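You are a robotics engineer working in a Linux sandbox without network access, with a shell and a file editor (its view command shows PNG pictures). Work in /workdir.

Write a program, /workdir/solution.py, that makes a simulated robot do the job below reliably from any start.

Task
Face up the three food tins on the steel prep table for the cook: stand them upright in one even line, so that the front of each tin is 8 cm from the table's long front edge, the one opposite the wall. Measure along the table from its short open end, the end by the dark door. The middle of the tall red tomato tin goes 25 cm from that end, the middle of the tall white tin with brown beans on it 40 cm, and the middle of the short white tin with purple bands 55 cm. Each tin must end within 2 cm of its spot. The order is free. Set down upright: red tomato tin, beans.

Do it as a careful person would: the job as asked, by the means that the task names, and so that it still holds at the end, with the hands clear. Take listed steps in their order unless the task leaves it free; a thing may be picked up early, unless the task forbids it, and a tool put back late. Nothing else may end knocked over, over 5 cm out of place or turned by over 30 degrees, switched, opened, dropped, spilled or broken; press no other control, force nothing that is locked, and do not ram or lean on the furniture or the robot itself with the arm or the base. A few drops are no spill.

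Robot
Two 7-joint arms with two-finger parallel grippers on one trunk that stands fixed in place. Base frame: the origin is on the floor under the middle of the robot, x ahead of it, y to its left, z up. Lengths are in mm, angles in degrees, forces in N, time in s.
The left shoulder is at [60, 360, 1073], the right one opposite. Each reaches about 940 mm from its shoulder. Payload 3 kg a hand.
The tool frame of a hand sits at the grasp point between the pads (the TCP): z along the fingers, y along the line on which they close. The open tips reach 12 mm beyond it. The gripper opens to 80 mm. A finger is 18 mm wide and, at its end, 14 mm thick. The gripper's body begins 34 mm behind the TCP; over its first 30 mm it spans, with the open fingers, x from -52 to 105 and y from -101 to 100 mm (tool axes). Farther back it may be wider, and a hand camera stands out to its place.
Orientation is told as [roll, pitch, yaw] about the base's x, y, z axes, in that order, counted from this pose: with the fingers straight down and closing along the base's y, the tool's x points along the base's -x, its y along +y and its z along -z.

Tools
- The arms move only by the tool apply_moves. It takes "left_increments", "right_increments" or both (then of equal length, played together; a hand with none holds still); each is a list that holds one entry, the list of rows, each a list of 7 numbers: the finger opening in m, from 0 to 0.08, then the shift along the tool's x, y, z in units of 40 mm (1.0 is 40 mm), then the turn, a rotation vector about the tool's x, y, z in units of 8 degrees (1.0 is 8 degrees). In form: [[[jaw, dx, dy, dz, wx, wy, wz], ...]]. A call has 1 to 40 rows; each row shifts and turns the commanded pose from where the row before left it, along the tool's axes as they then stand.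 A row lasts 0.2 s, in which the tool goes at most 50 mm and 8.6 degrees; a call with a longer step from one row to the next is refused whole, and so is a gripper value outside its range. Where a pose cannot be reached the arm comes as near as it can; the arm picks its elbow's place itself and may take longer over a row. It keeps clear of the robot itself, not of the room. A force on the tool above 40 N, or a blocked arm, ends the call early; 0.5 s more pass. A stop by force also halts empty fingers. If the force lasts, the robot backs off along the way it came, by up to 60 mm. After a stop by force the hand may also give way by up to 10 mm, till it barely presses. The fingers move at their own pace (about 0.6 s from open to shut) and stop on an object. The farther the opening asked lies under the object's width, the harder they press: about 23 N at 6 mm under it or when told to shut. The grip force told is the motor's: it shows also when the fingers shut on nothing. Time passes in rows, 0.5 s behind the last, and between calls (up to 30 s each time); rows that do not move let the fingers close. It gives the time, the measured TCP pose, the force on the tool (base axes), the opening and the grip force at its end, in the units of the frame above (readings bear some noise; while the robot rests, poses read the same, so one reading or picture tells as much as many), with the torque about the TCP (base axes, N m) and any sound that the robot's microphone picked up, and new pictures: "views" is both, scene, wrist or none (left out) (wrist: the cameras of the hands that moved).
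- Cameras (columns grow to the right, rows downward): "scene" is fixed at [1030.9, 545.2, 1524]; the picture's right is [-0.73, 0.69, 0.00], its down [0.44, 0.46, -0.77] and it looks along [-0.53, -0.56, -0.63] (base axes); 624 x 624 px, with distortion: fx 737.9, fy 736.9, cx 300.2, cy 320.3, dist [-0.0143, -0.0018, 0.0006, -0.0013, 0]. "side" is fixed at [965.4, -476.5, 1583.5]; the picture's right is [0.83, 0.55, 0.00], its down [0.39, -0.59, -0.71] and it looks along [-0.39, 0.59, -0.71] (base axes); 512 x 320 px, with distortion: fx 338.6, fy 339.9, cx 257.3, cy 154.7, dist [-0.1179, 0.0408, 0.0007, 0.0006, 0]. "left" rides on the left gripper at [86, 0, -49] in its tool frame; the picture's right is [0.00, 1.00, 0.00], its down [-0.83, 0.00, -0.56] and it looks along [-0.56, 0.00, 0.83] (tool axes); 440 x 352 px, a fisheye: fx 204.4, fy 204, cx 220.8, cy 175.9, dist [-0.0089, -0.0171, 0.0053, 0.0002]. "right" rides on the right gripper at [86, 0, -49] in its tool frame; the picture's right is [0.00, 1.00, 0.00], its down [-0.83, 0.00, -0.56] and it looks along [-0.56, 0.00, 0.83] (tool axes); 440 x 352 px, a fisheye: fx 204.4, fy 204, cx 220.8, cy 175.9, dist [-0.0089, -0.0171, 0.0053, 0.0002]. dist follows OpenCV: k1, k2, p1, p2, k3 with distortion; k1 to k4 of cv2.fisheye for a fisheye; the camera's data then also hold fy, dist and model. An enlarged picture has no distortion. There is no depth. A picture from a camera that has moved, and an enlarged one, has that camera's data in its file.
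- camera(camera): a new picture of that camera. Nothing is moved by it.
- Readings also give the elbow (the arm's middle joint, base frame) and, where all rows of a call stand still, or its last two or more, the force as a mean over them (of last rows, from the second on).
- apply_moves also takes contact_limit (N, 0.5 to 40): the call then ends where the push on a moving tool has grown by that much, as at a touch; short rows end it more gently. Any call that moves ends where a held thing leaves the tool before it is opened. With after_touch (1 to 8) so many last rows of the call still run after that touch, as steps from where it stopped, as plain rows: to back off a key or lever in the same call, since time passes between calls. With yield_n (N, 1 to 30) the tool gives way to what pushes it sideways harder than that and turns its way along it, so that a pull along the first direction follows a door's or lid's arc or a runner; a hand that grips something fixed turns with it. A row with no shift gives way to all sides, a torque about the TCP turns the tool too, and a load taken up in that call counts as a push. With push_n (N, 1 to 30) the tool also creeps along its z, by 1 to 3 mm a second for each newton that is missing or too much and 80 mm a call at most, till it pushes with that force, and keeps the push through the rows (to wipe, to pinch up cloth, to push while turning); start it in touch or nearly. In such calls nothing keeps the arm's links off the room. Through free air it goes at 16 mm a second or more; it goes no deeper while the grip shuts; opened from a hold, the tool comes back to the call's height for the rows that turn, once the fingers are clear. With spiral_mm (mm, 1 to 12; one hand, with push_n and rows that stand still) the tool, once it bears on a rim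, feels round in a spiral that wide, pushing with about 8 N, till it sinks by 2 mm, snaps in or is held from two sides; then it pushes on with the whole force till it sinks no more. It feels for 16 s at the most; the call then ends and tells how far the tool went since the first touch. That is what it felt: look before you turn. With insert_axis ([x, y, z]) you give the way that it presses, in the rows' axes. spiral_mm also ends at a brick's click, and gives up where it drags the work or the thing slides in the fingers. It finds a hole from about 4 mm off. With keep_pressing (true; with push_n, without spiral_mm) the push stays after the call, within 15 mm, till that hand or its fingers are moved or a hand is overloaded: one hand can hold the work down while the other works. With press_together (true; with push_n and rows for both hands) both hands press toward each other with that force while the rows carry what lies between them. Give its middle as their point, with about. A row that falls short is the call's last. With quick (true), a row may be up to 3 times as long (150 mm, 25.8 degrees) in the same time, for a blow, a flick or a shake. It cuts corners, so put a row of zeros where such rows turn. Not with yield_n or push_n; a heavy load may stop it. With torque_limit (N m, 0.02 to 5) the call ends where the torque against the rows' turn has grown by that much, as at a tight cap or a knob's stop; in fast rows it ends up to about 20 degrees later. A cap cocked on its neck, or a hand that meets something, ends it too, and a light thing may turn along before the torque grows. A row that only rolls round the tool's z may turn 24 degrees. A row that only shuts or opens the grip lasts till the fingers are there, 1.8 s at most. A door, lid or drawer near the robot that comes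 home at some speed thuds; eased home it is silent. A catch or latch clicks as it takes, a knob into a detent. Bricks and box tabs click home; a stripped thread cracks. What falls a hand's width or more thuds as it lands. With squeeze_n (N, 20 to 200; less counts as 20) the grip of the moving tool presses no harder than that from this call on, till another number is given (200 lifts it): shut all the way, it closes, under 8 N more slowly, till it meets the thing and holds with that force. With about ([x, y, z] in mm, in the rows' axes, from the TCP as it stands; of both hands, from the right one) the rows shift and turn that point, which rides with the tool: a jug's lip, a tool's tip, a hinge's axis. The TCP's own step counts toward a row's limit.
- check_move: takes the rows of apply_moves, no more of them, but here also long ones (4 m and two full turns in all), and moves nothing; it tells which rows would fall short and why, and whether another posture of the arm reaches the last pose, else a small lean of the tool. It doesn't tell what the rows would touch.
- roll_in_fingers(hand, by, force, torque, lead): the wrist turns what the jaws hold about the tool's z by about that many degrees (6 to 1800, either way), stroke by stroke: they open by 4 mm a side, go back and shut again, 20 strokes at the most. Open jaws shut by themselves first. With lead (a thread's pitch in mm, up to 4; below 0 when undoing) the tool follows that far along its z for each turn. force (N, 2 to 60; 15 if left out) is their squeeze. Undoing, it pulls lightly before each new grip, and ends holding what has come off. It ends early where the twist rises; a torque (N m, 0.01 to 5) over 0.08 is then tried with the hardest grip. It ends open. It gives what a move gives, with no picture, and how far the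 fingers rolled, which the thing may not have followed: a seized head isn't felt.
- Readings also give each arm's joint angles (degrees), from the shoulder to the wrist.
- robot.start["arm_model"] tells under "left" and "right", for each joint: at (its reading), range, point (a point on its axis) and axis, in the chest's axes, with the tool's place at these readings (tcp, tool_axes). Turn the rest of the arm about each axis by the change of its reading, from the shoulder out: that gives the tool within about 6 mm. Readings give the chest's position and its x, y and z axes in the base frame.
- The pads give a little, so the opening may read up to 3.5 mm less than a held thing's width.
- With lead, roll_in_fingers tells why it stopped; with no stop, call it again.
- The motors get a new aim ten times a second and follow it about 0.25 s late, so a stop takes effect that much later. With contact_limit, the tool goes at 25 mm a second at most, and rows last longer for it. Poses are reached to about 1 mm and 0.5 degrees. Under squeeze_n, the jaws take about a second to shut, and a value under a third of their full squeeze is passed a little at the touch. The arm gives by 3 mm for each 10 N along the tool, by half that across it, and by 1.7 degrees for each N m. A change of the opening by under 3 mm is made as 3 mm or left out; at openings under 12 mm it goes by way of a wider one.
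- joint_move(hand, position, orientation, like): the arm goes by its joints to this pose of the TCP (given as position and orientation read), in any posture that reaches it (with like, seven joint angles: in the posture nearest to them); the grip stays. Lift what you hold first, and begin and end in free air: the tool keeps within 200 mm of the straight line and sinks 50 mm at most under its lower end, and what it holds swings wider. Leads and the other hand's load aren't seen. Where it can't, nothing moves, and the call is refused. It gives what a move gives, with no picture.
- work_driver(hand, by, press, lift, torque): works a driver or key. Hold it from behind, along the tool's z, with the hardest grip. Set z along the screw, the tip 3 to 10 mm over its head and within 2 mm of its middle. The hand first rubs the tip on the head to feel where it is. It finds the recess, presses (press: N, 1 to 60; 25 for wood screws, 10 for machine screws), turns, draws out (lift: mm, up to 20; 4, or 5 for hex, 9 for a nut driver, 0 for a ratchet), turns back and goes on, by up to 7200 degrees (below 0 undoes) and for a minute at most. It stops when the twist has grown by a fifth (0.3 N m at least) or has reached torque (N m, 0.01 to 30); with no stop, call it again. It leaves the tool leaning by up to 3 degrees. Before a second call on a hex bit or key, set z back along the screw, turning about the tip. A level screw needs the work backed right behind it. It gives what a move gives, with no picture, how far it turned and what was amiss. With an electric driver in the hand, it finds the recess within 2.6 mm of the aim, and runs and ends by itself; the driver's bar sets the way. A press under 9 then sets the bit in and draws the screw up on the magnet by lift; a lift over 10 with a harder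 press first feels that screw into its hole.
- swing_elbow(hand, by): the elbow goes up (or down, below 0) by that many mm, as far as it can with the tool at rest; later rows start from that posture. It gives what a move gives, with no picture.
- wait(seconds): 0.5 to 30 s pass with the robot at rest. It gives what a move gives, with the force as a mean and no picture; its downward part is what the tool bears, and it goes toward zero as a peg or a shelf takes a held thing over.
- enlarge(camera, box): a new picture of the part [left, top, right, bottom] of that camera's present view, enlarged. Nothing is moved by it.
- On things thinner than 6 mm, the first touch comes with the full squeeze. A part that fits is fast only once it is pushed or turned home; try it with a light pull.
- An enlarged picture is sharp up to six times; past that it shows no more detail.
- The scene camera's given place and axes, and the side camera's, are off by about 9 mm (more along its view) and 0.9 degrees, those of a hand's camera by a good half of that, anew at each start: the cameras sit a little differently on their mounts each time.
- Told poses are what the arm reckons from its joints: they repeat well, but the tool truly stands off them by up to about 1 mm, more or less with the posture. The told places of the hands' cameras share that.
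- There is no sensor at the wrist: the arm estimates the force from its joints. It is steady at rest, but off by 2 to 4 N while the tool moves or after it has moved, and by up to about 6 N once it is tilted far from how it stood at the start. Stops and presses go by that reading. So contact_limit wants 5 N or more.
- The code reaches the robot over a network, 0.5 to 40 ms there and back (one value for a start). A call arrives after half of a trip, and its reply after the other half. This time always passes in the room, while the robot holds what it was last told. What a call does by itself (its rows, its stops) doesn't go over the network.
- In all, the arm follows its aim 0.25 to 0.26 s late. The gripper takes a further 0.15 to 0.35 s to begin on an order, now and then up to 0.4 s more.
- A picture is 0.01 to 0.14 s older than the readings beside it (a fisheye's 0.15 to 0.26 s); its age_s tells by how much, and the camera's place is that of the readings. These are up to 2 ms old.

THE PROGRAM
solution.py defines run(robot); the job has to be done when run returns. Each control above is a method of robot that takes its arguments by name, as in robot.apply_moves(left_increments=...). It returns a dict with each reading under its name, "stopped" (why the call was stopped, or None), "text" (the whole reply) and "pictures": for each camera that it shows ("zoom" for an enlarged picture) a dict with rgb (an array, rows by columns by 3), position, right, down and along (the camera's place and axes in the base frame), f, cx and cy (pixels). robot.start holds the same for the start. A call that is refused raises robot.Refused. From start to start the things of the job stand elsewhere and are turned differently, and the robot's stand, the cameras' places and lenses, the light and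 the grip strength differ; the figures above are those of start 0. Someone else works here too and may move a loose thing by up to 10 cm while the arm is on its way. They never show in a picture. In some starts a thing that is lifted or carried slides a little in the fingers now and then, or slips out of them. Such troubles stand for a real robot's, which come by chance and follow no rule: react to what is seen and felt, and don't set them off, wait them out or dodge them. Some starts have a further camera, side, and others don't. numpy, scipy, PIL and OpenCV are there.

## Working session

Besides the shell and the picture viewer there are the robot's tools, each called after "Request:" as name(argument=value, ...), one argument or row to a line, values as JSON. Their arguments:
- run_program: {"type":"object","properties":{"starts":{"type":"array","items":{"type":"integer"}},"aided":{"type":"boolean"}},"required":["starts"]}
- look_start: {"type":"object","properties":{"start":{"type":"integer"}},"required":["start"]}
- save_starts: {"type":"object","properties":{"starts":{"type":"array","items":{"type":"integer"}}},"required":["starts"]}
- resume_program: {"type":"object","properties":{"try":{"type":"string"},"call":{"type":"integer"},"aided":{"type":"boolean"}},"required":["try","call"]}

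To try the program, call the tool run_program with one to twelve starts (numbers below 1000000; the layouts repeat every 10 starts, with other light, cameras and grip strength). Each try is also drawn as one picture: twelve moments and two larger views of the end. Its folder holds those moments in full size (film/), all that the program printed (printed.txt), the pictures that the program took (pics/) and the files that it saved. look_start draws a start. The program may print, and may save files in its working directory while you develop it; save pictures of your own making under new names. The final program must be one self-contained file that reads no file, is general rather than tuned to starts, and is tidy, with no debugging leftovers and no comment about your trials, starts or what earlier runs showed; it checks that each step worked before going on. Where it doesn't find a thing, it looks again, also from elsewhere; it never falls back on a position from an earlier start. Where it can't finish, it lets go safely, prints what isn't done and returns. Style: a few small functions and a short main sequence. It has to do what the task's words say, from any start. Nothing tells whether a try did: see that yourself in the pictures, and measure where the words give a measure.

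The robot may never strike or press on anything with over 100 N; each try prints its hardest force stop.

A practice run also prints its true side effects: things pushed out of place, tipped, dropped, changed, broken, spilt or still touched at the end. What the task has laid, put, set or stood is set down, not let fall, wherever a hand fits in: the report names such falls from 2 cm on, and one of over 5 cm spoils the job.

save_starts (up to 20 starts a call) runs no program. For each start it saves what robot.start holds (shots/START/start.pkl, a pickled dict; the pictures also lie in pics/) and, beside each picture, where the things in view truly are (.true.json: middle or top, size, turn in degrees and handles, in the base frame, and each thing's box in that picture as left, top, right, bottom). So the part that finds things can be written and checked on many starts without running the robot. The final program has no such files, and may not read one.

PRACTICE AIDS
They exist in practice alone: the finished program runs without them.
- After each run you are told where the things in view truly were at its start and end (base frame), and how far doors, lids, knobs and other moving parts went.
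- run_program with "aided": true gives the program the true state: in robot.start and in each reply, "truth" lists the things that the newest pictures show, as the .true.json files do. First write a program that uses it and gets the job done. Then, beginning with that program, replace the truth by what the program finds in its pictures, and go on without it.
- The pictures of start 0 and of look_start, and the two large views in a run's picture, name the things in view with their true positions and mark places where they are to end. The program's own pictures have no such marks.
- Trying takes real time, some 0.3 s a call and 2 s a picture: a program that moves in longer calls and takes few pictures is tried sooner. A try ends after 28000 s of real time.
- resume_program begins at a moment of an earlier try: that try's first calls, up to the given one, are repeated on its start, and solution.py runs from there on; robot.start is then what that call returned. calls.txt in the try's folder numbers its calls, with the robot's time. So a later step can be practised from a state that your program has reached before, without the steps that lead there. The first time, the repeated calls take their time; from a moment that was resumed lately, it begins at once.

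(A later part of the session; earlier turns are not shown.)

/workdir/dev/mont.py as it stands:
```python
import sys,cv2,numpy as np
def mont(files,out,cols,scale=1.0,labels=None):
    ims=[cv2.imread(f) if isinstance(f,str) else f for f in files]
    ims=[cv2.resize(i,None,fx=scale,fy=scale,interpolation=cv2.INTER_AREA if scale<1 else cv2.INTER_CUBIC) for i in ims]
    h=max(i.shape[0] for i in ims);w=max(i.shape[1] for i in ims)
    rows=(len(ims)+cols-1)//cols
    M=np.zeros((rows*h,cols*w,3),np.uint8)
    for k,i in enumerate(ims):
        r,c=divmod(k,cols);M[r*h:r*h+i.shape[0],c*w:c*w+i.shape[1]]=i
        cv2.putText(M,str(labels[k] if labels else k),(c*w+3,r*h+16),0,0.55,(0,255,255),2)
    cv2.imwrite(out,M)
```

View /workdir/dev/m_scene.png

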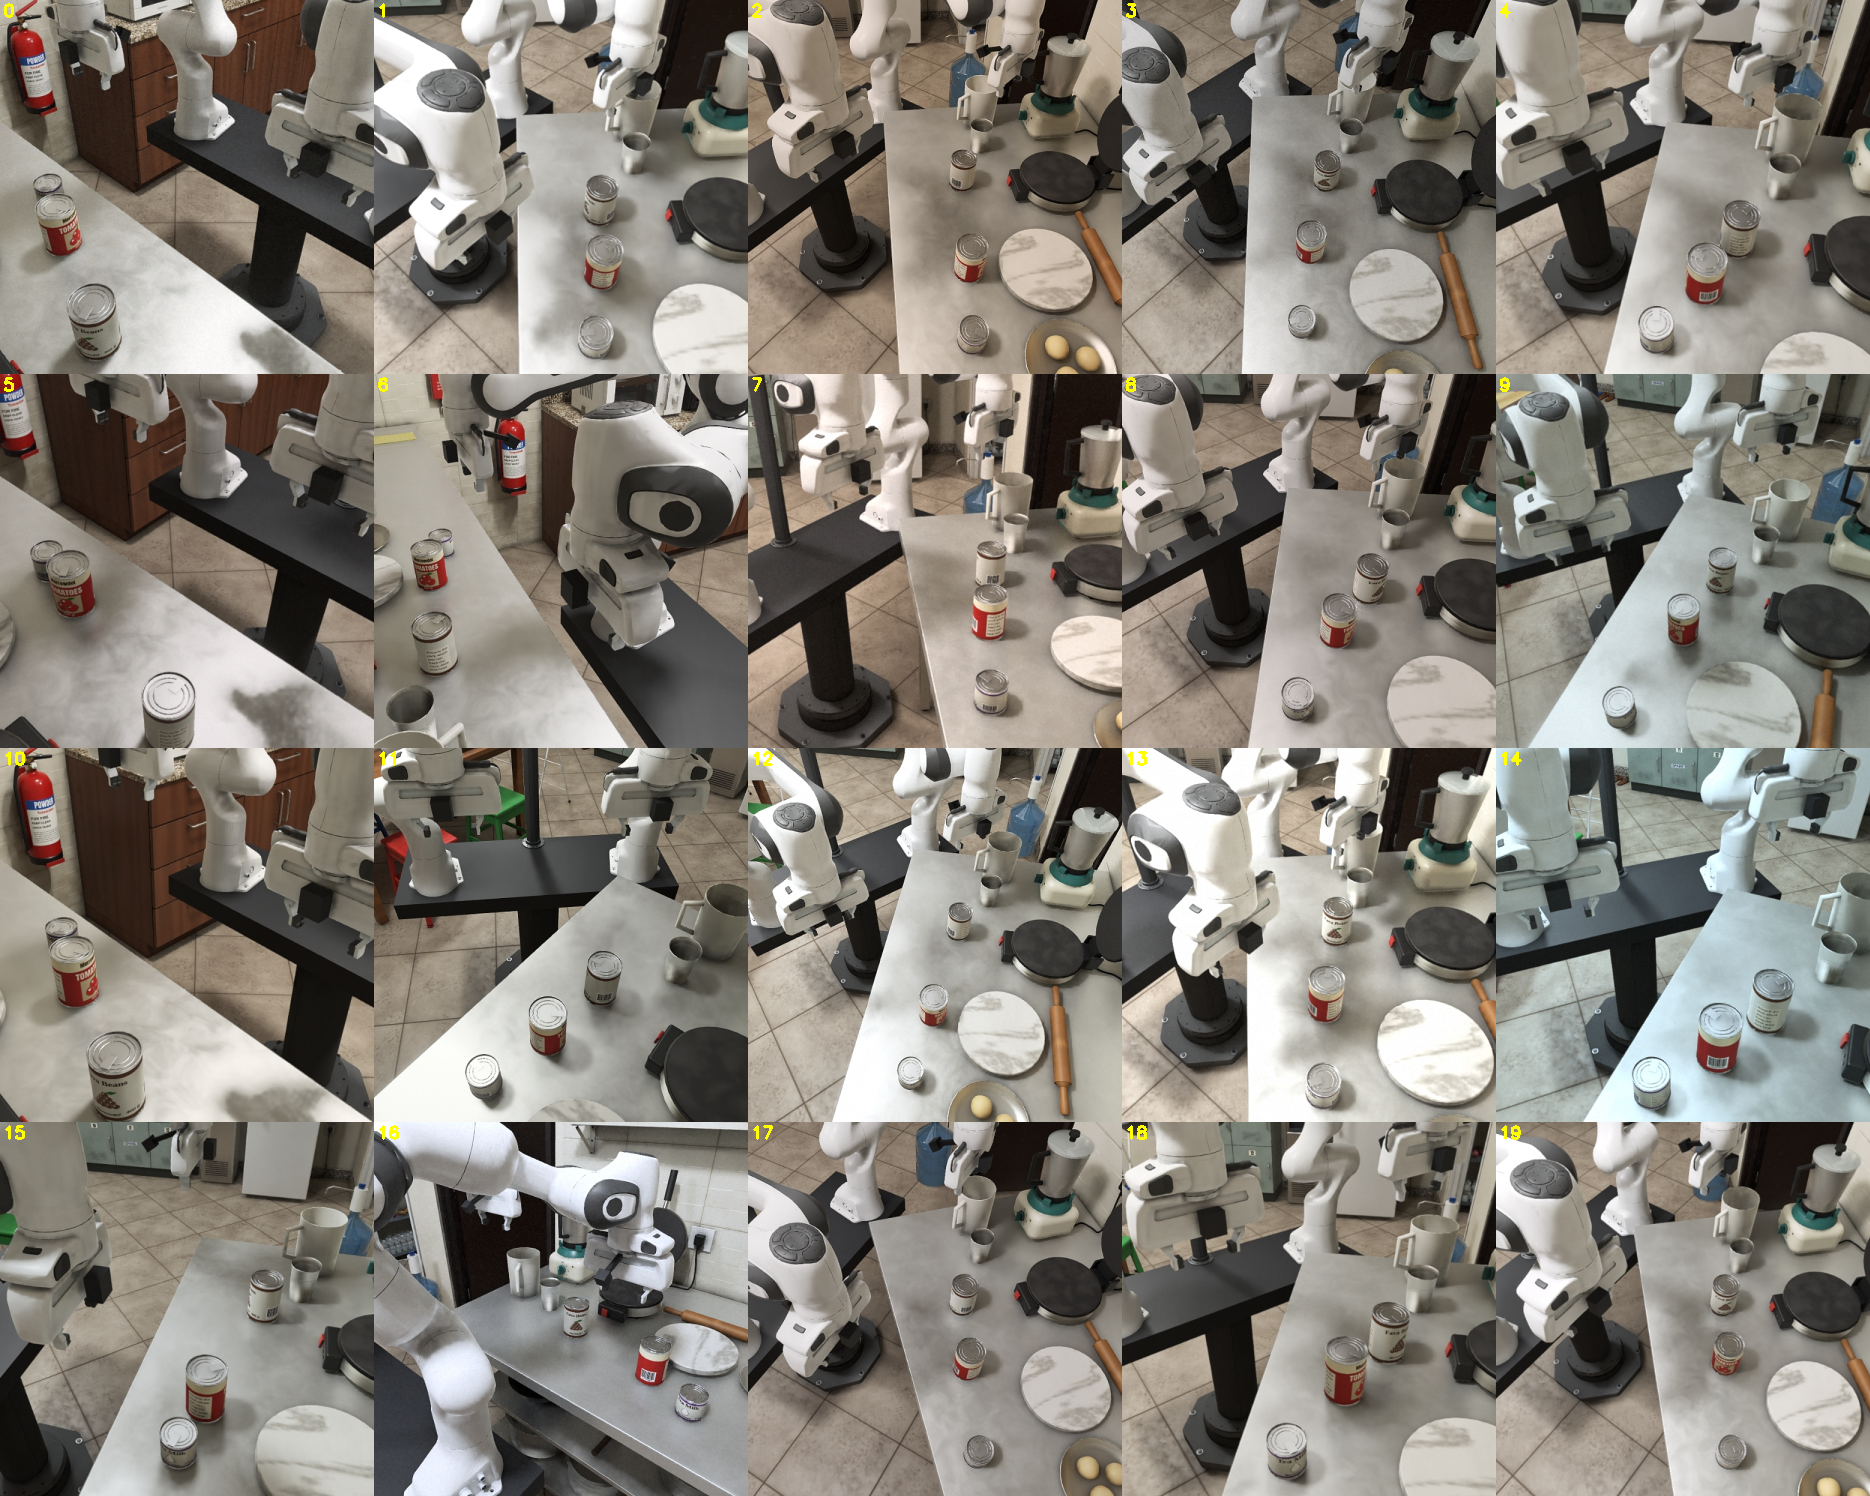

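View /workdir/dev/m_left.png

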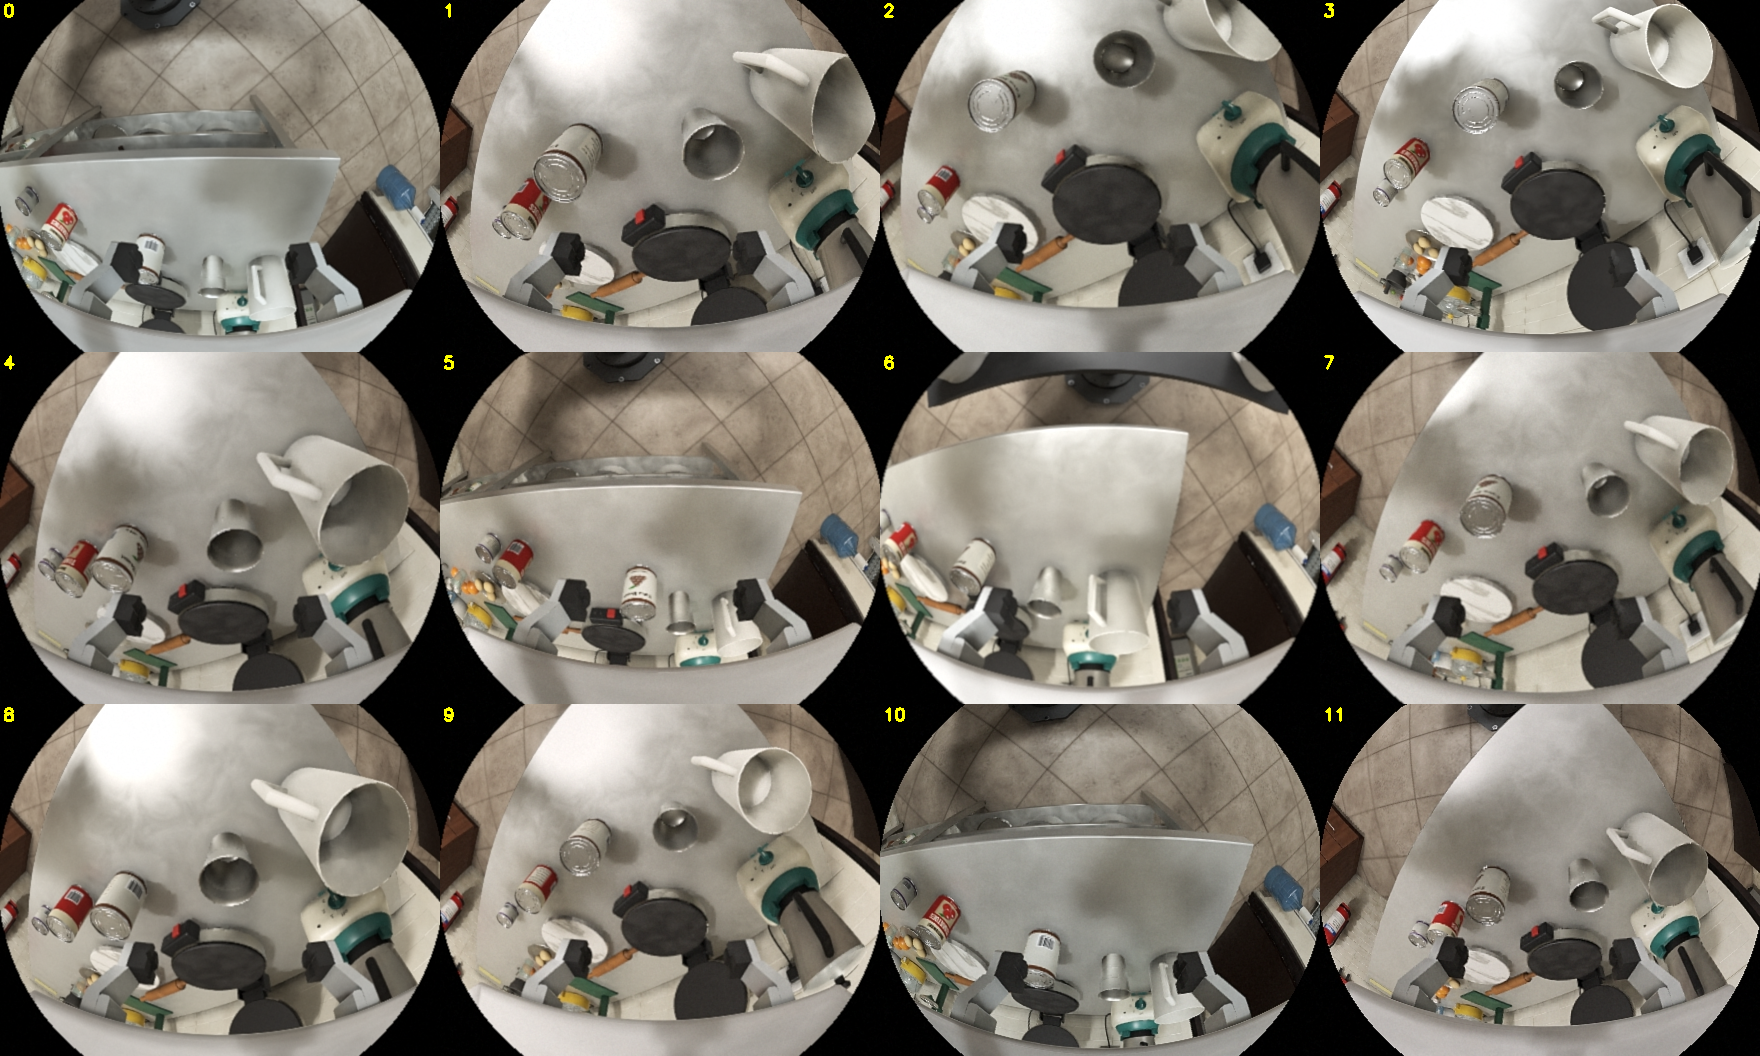

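View /workdir/dev/m_right.png

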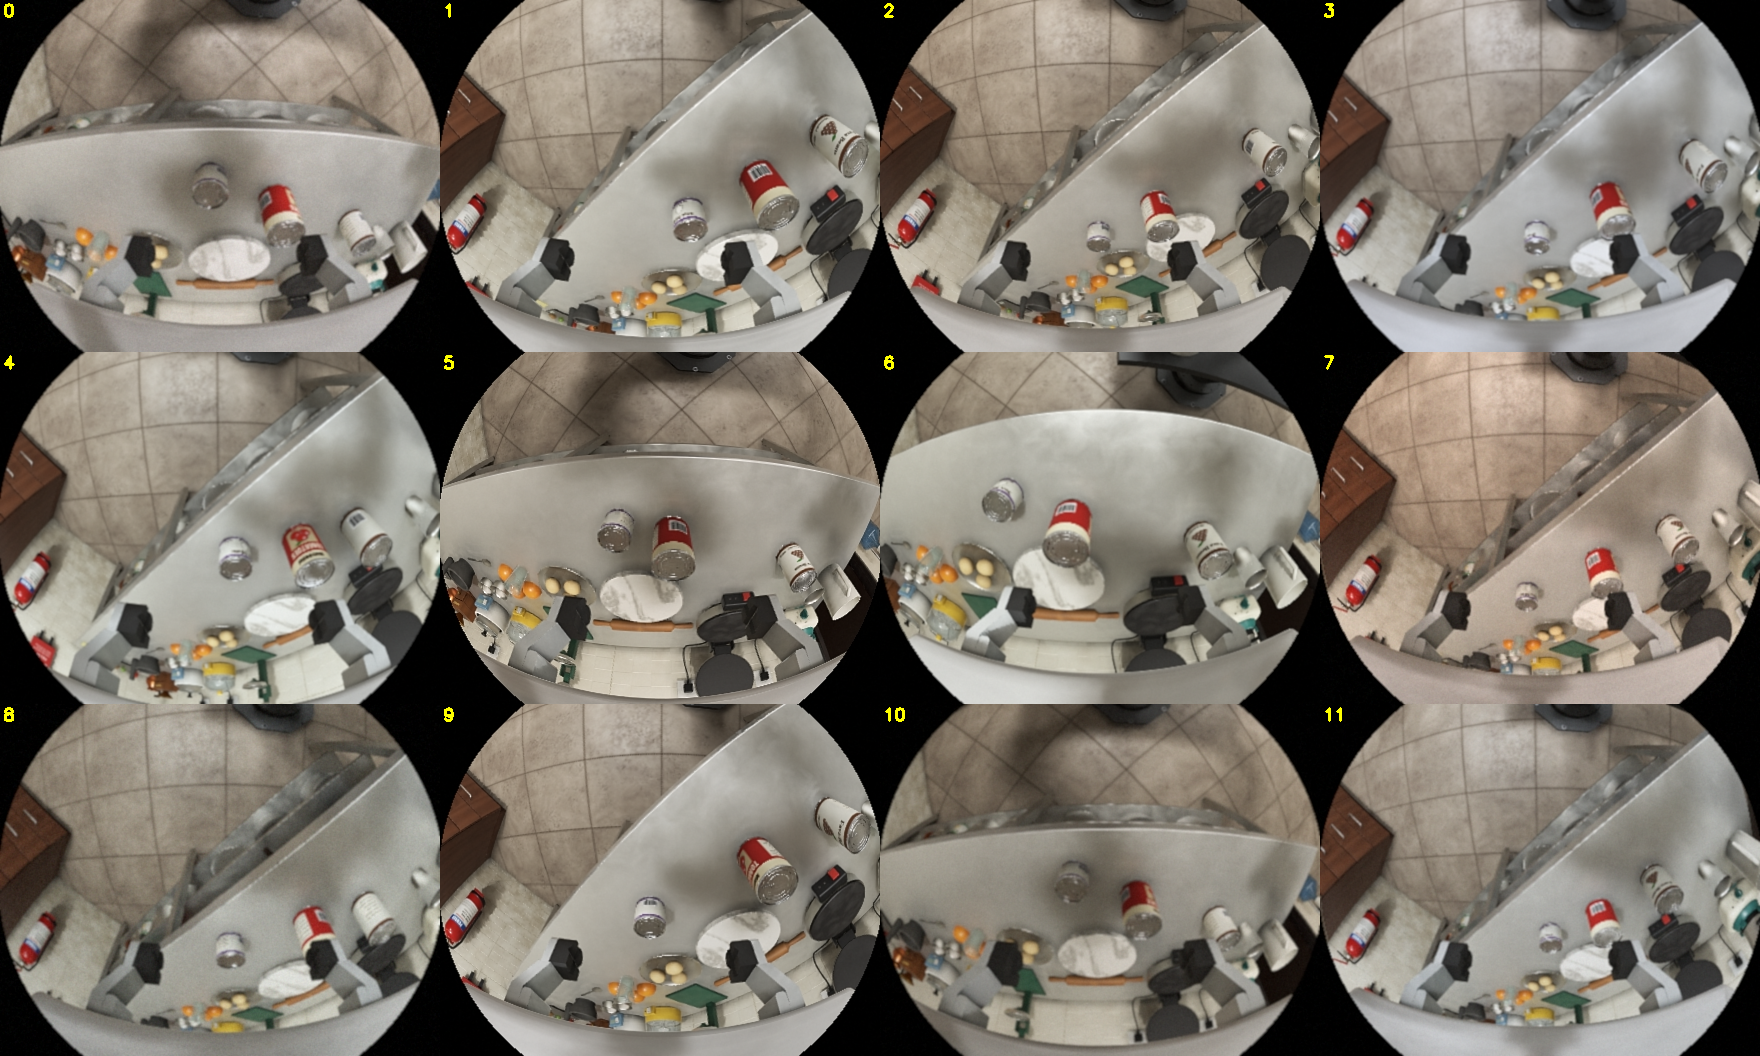

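```bash
cd /workdir; cat > dev/truth.py <<'E'
import pickle,json,glob,numpy as np
def things(s):
    seen={}
    for f in glob.glob(f'/workdir/shots/{s}/pics/*.true.json'):
        for o in json.load(open(f))['things']: seen[o['name']]=o
    return seen
def frame(th):
    t=th['front of the prep table'];a=np.radians(t['yaw'])
    u=np.array([np.cos(a),np.sin(a)]);v=np.array([-u[1],u[0]])
    return np.array(t['top'][:2])-860*u-125*v,u,v
E
cd dev; python3 -c "
from truth import *
allt={}
for s in range(10):
    th=things(s);c,u,v=frame(th)
    d=pickle.load(open(f'../shots/{s}/start.pkl','rb'))
    uv=lambda p:np.round([(np.array(p[:2])-c)@u,(np.array(p[:2])-c)@v])
    print(s,'corner',c.round(),'robot',uv([0,0]),'L',uv(d['left_position']),'R',uv(d['right_position']))
    for n,g in (('tomatoes tin',(250,117)),('fava beans tin',(400,117)),('tea milk tin',(550,111))):
        p=np.array(th[n]['centre'][:2]);G=c+g[0]*u+g[1]*v
        print('    ',n,uv(p),'L',[round(np.linalg.norm(q-[60,360])) for q in (p,G)],'R',[round(np.linalg.norm(q-[60,-360])) for q in (p,G)])
for s in range(20):
    th=things(s);c,u,v=frame(th)
    for n,o in th.items():
        if 'centre' in o and 'tin' not in n: allt.setdefault(n,[]).append((np.round([(np.array(o['centre'][:2])-c)@u,(np.array(o['centre'][:2])-c)@v]).tolist(),o.get('size'),o.get('foot_top_z')))
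for n,l in allt.items(): print(n,l[0],l[-1][0])
for s in range(8):
    d=pickle.load(open(f'../shots/{s}/start.pkl','rb'))
    for h in ('left','right'):
        p=d['pictures'][h];print(s,h,(p['position']-d[h+'_position']).round(1),p['along'],p['right'],p['f'],p['cx'],p['cy'],p['dist'],p['rgb'].shape)
"
```

```text
0 corner [580. 560.] robot [ 560. -580.] L [242. -80.] R [769. -39.]
     tomatoes tin [656. 156.] L [815, 639] R [726, 924]
     fava beans tin [417. 243.] L [793, 668] R [914, 822]
     tea milk tin [792.  99.] L [857, 722] R [632, 731]
1 corner [226. 241.] robot [  10. -330.] L [288. 259.] R [637. -33.]
     tomatoes tin [586. 184.] L [817, 476] R [778, 662]
     fava beans tin [417. 205.] L [663, 621] R [755, 666]
     tea milk tin [733. 150.] L [953, 766] R [813, 697]
2 corner [155. 241.] robot [  60. -280.] L [338. 356.] R [649. -87.]
     tomatoes tin [724. 191.] L [893, 414] R [776, 619]
     fava beans tin [419. 230.] L [609, 561] R [725, 611]
     tea milk tin [899. 164.] L [1061, 708] R [851, 633]
3 corner [120. 205.] robot [  60. -230.] L [337. 319.] R [583. -72.]
     tomatoes tin [620. 174.] L [780, 406] R [670, 569]
     fava beans tin [394. 236.] L [572, 555] R [679, 561]
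     tea milk tin [811. 142.] L [966, 704] R [740, 586]
4 corner [226. 241.] robot [  10. -330.] L [214. 248.] R [553. -67.]
     tomatoes tin [559. 160.] L [786, 476] R [746, 662]
     fava beans tin [439. 222.] L [690, 621] R [776, 666]
     tea milk tin [672.  83.] L [882, 766] R [724, 697]
5 corner [530. 510.] robot [ 510. -530.] L [310. -53.] R [688.  -4.]
     tomatoes tin [672. 160.] L [818, 595] R [660, 854]
     fava beans tin [357. 234.] L [734, 638] R [871, 752]
     tea milk tin [780. 137.] L [875, 705] R [614, 663]
6 corner [280. 110.] robot [ 110. -280.] L [150.  54.] R [640.  86.]
     tomatoes tin [698. 202.] L [1038, 603] R [480, 402]
     fava beans tin [422. 250.] L [820, 732] R [472, 344]
     tea milk tin [823. 146.] L [1134, 866] R [508, 341]
7 corner [190. 205.] robot [  10. -279.] L [309. 217.] R [ 545. -141.]
     tomatoes tin [623. 154.] L [836, 463] R [719, 611]
     fava beans tin [427. 206.] L [656, 610] R [708, 616]
     tea milk tin [842. 104.] L [1047, 758] R [800, 650]
8 corner [191. 206.] robot [  10. -281.] L [225. 278.] R [ 555. -126.]
     tomatoes tin [579. 165.] L [795, 463] R [711, 613]
     fava beans tin [450. 244.] L [691, 610] R [751, 617]
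     tea milk tin [751.  88.] L [956, 758] R [731, 651]
9 corner [155. 241.] robot [  60. -280.] L [266. 291.] R [671.  10.]
     tomatoes tin [595. 194.] L [767, 414] R [726, 619]
     fava beans tin [406. 232.] L [598, 561] R [726, 611]
     tea milk tin [831. 144.] L [991, 708] R [793, 633]
steel tumbler ([260.0, 319.0], [74.0, 74.0, 101.0], [860.0, 961.0]) [260.0, 320.0]
yoghurt jug ([122.0, 329.0], [169.0, 114.0, 160.0], [860.0, 1020.0]) [122.0, 329.0]
roti maker switch ([451.0, 370.0], None, None) [452.0, 370.0]
mixer speed knob ([170.0, 494.0], None, None) [170.0, 494.0]
mixer jar ([170.0, 565.0], [178.0, 122.0, 170.0], [998.0, 1168.0]) [170.0, 565.0]
mixer jar lid ([169.0, 590.0], [132.0, 132.0, 38.0], [1168.0, 1206.0]) [170.0, 590.0]
roti maker ([470.0, 517.0], [224.0, 285.0, 85.0], [860.0, 945.0]) [470.0, 518.0]
mixer grinder ([169.0, 590.0], [170.0, 170.0, 158.0], [860.0, 1018.0]) [170.0, 590.0]
roti maker lid ([470.0, 673.0], None, None) [470.0, 674.0]
mixer grinder plug ([260.0, 785.0], [36.0, 40.0, 43.0], [1040.0, 1080.0]) [260.0, 785.0]
rolling board ([750.0, 380.0], [230.0, 230.0, 30.0], [860.0, 890.0]) [750.0, 380.0]
dough ball ([943.0, 341.0], None, None) [943.0, 341.0]
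0 left [-86.6  -1.6  48.8] [ 5.614e-01  6.000e-04 -8.275e-01] [-5.e-04  1.e+00  4.e-04] 204.4 220.8 175.9 [-0.0089 -0.0171  0.0053  0.0002] (352, 440, 3)
0 right [-86.8  -0.4  49.5] [ 5.634e-01 -1.000e-04 -8.262e-01] [2.e-04 1.e+00 1.e-04] 204.4 220.8 175.9 [-0.0089 -0.0171  0.0053  0.0002] (352, 440, 3)
1 left [-86.3   1.2  49.2] [ 0.5626  0.0019 -0.8267] [-0.0016  1.      0.0012] 204.4 220.8 175.9 [-0.0089 -0.0171  0.0053  0.0002] (352, 440, 3)
1 right [-85.6   0.5  49.5] [ 0.5634  0.0017 -0.8262] [-0.0015  1.      0.001 ] 204.4 220.8 175.9 [-0.0089 -0.0171  0.0053  0.0002] (352, 440, 3)
2 left [-86.4  -1.3  49.2] [ 5.608e-01  6.000e-04 -8.279e-01] [4.e-04 1.e+00 9.e-04] 204.4 220.8 175.9 [-0.0089 -0.0171  0.0053  0.0002] (352, 440, 3)
2 right [-86.6  -0.6  49.9] [ 5.607e-01  2.000e-04 -8.280e-01] [3.e-04 1.e+00 6.e-04] 204.4 220.8 175.9 [-0.0089 -0.0171  0.0053  0.0002] (352, 440, 3)
3 left [-86.   -0.6  48.9] [ 0.5626 -0.0014 -0.8267] [ 1.3e-03  1.0e+00 -8.0e-04] 204.4 220.8 175.9 [-0.0089 -0.0171  0.0053  0.0002] (352, 440, 3)
3 right [-86.8  -0.3  49.3] [ 5.637e-01  2.000e-04 -8.259e-01] [-4.e-04  1.e+00  0.e+00] 204.4 220.8 175.9 [-0.0089 -0.0171  0.0053  0.0002] (352, 440, 3)
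4 left [-86.5  -0.9  48.9] [ 5.613e-01  6.000e-04 -8.276e-01] [0.0014 1.     0.0017] 204.4 220.8 175.9 [-0.0089 -0.0171  0.0053  0.0002] (352, 440, 3)
4 right [-86.6  -0.4  49.8] [ 5.617e-01 -1.000e-04 -8.273e-01] [4.e-04 1.e+00 1.e-04] 204.4 220.8 175.9 [-0.0089 -0.0171  0.0053  0.0002] (352, 440, 3)
5 left [-86.1   0.8  49. ] [ 0.5617  0.0022 -0.8274] [-0.0024  1.      0.001 ] 204.4 220.8 175.9 [-0.0089 -0.0171  0.0053  0.0002] (352, 440, 3)
5 right [-85.7   0.4  49.4] [ 0.5612  0.0012 -0.8277] [-8.e-04  1.e+00  9.e-04] 204.4 220.8 175.9 [-0.0089 -0.0171  0.0053  0.0002] (352, 440, 3)
6 left [-87.4  -0.1  49. ] [ 5.631e-01  8.000e-04 -8.263e-01] [-6.e-04  1.e+00  5.e-04] 204.4 220.8 175.9 [-0.0089 -0.0171  0.0053  0.0002] (352, 440, 3)
6 right [-86.7   0.1  49.9] [ 0.5631  0.0014 -0.8264] [-6.0e-04  1.0e+00  1.4e-03] 204.4 220.8 175.9 [-0.0089 -0.0171  0.0053  0.0002] (352, 440, 3)
7 left [-84.6  -0.7  48.7] [ 5.608e-01 -8.000e-04 -8.280e-01] [ 8.e-04  1.e+00 -6.e-04] 204.4 220.8 175.9 [-0.0089 -0.0171  0.0053  0.0002] (352, 440, 3)
7 right [-85.5  -1.   50.2] [ 5.606e-01  4.000e-04 -8.281e-01] [-1.3e-03  1.0e+00 -4.0e-04] 204.4 220.8 175.9 [-0.0089 -0.0171  0.0053  0.0002] (352, 440, 3)
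```

Request:
look_start(
  start=16,
)

```text
t: 0.0
left_position: [483.9, -30.2, 1167.0]
left_orientation: [0.0, 0.0, 0.0]
left_force: [0.0, 0.0, 0.0]
left_wrist_torque: [0.0, 0.0, 0.0]
left_opening: 80.0
left_finger_force: 0.0
left_joint angles: [38.2, 2.4, 4.5, 101.4, -0.2, 76.3, 42.7]
left_elbow: [130.9, 296.0, 1385.0]
right_position: [423.0, -511.3, 1113.4]
right_orientation: [0.0, 0.0, 0.0]
right_force: [0.0, 0.0, 0.0]
right_wrist_torque: [0.0, 0.0, 0.0]
right_opening: 80.0
right_finger_force: 0.1
right_joint angles: [-21.0, -29.1, -1.4, 141.3, -0.7, 67.8, -22.0]
right_elbow: [-17.0, -333.1, 1389.3]
chest position: [0.0, 0.0, 1073.1]
chest axes: [[1.0, 0.0, 0.0], [0.0, 1.0, 0.0], [0.0, 0.0, 1.0]]
pictures: runs/002_start16/pics/000_scene.png, runs/002_start16/pics/000_right.png, runs/002_start16/pics/000_left.png, runs/002_start16/pics/000_side.png
```

View /workdir/runs/002_start16/pics/000_scene.png

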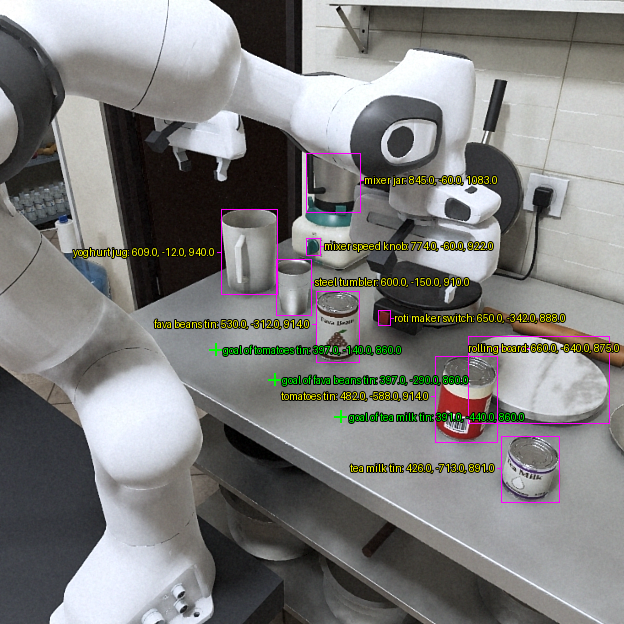

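```bash
cd /workdir/dev; python3 -c "
from mont import *
mont([f'../shots/{s}/pics/000_side.png' for s in range(16)],'m_side.png',4,0.9)
"
```

```text
(no output)
```

View /workdir/dev/m_side.png

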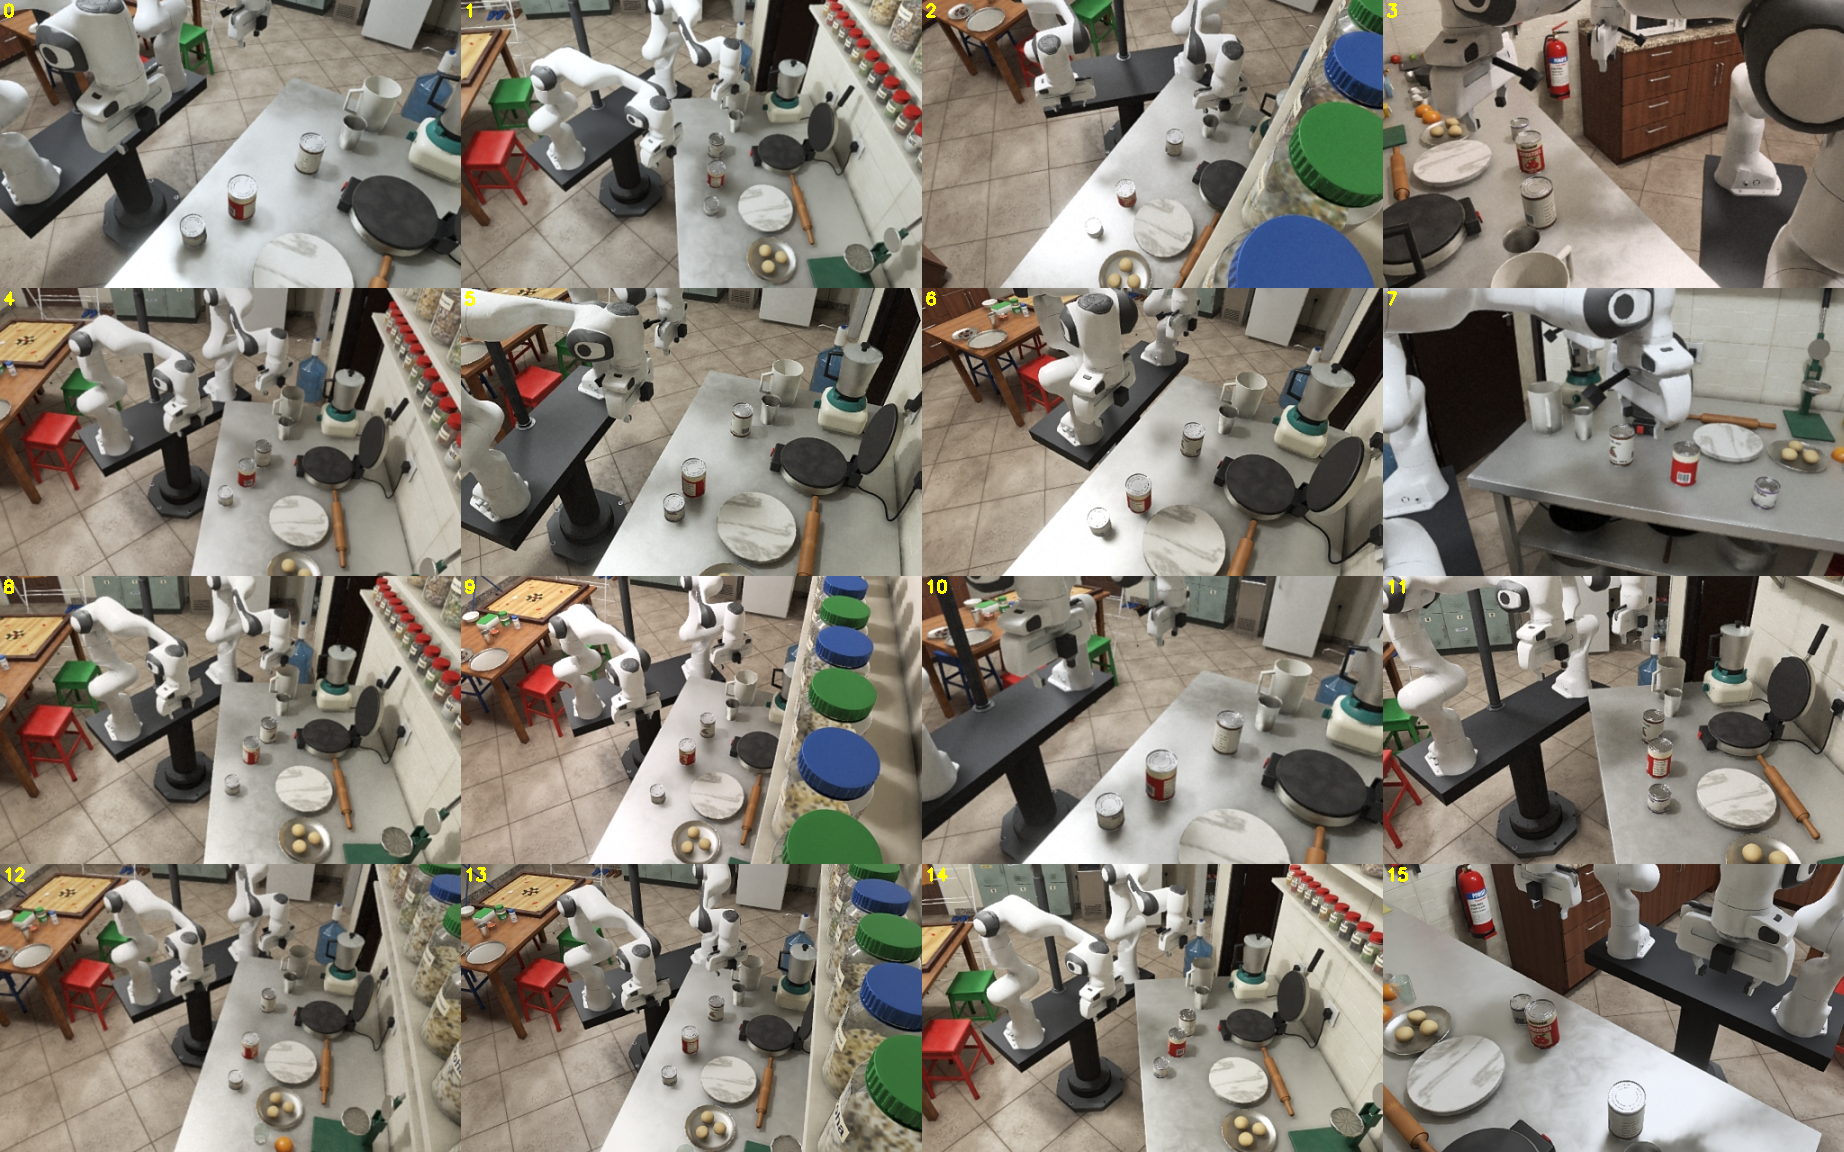

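```bash
cd /workdir; cat > solution.py <<'E'
import pickle, time
import numpy as np
from scipy.spatial.transform import Rotation as Rot
DOWN=np.diag([-1.,1,-1])
LOG=[]
def ori(yaw,tilt): return Rot.from_euler('ZY',[yaw,-tilt],degrees=True).as_matrix()@DOWN
class A:
    def __init__(s,robot): s.r=robot; s.now=robot.start; s.jaw={'left':.08,'right':.08}; s.truth={}; s.note(robot.start,'start')
    def note(s,r,tag):
        if 'left_position' in r: s.now=r
        t=r.get('truth')
        if t:
            for o in (t['things'] if isinstance(t,dict) else t): s.truth[o['name']]=o
        LOG.append((tag,r)); return r
    def pose(s,h): return np.array(s.now[h+'_position']),Rot.from_euler('xyz',s.now[h+'_orientation'],degrees=True).as_matrix()@DOWN
    def rows(s,h,p1,R1,step=40,turn=8):
        p,R=s.pose(h);d=np.array(p1)-p;w=Rot.from_matrix(R.T@R1).as_rotvec()
        n=int(max(1,np.ceil(np.linalg.norm(d)/step),np.ceil(np.degrees(np.linalg.norm(w))/turn)));out=[]
        for i in range(n):
            out.append([s.jaw[h],*(R.T@d/n/40),*(np.degrees(w)/n/8)]);R=R@Rot.from_rotvec(w/n).as_matrix()
        return [[float(x) for x in r] for r in out]
    def go(s,h,p,R,tag,step=40,**k):
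        r=s.note(s.r.apply_moves(**{h+'_increments':[s.rows(h,p,R,step)]},**k),tag)
        q,Q=s.pose(h);print(tag,h,'t',r['t'],'err',(q-p).round(1),np.degrees(Rot.from_matrix(Q.T@R).as_rotvec()).round(1),r['stopped'],r[h+'_force'],r[h+'_wrist_torque'],r[h+'_opening'],r[h+'_finger_force'],r[h+'_joint angles'])
        return r
def run(robot):
    a=A(robot)
    try: main(a,robot)
    finally: pickle.dump(LOG,open('log.pkl','wb'))
def main(a,robot):
    t=a.truth['front of the prep table'];al=np.radians(t['yaw']);U=np.array([np.cos(al),np.sin(al)]);V=np.array([-U[1],U[0]]);C=np.array(t['top'][:2])-860*U-125*V
    W=lambda u,v,z:np.r_[C+u*U+v*V,z];yv=t['yaw']+90
    SH={'left':np.array([60,360]),'right':np.array([60,-360])}
    home={}
    for h in SH:
        p,R=a.pose(h);p[2]=1250;a.go(h,p,ori(0,-20),'raise',views='wrist');home[h]=np.array([350,np.sign(SH[h][1])*400,1250])
    p,R=a.pose('right')
    for far in ([1200,-360,1000],[900,-360,1000],[600,-360,1000]):
        r=robot.check_move(right_increments=[a.rows('right',far,DOWN,1000,100)]);print({k:v for k,v in r.items() if k not in('truth',)})
    a.go('right',home['right'],DOWN,'park')
    a.go('left',W(150,130,1200),ori(yv,-20),'survey',views='wrist')
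    a.go('left',home['left'],DOWN,'park')
    a.go('right',W(450,130,1200),ori(yv,-20),'survey',views='wrist')
    a.go('right',W(700,100,1200),ori(yv,-10),'survey',views='wrist')
    a.go('right',home['right'],DOWN,'park')
    for n,g,H in (('tomatoes tin',(250,117),108),('fava beans tin',(400,117),108),('tea milk tin',(550,111),62)):
        G=W(*g,0)[:2];c=np.array(a.truth[n]['centre'][:2])
        h=min(SH,key=lambda h:max(np.linalg.norm(c-SH[h]),np.linalg.norm(G-SH[h])))
        far=max(np.linalg.norm(c-SH[h]),np.linalg.norm(G-SH[h]));tilt=float(np.clip((far-770)/3.2,0,30))
        yaw=np.degrees(np.arctan2(*(c-SH[h])[::-1]));yg=np.degrees(np.arctan2(*(G-SH[h])[::-1]))
        if n=='tea milk tin': yg=yv
        top=860+H
        a.go(h,np.r_[c,1080],ori(yaw,tilt),'high '+n,views='wrist')
        c=np.array(a.truth[n]['centre'][:2])
        a.go(h,np.r_[c,top+40],ori(yaw+40,tilt),'side '+n,views='wrist')
        c=np.array(a.truth[n]['centre'][:2])
        a.go(h,np.r_[c,top+35],ori(yaw,tilt),'pre '+n,views='both')
        r=a.note(robot.enlarge(camera=h,box=[110,120,330,320]),'zoom '+n)
        if n=='tomatoes tin': print({k:v for k,v in r.items() if k not in('pictures','truth')},{k:(v if k!='rgb' else v.shape) for k,v in r['pictures']['zoom'].items()})
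        c=np.array(a.truth[n]['centre'][:2])
        a.go(h,np.r_[c,top+35],ori(yaw,tilt),'pre2 '+n)
        d=(30-(37 if H>100 else 31)*np.sin(np.radians(tilt)))/np.cos(np.radians(tilt))-3
        a.go(h,np.r_[c,top-d],ori(yaw,tilt),'down '+n,step=10,contact_limit=8,views='wrist')
        a.jaw[h]=0.;a.go(h,*a.pose(h),'shut '+n)
        a.go(h,np.r_[c,top-d+20],ori(yaw,tilt),'lift '+n,step=10,views='both')
        if n=='tomatoes tin':
            a.go(h,W(520,90,top-d+20),ori(yaw,tilt),'via '+n,step=20)
            a.go(h,W(380,90,top-d+20),ori(yg,tilt),'via '+n,step=20)
        a.go(h,np.r_[G,top-d+20],ori(yg,tilt),'carry '+n,step=20,views='wrist')
        r=a.go(h,np.r_[G,top-d-6],ori(yg,tilt),'set '+n,step=3,contact_limit=6);print(r['text'])
        a.jaw[h]=0.08;a.go(h,*a.pose(h),'open '+n)
        a.go(h,np.r_[G,top+35],ori(yg,tilt),'up '+n,step=15,views='wrist')
        a.go(h,np.r_[G,1100],ori(yg,tilt),'up2 '+n)
        a.go(h,home[h],DOWN,'park')
E
```

```text
(no output)
```

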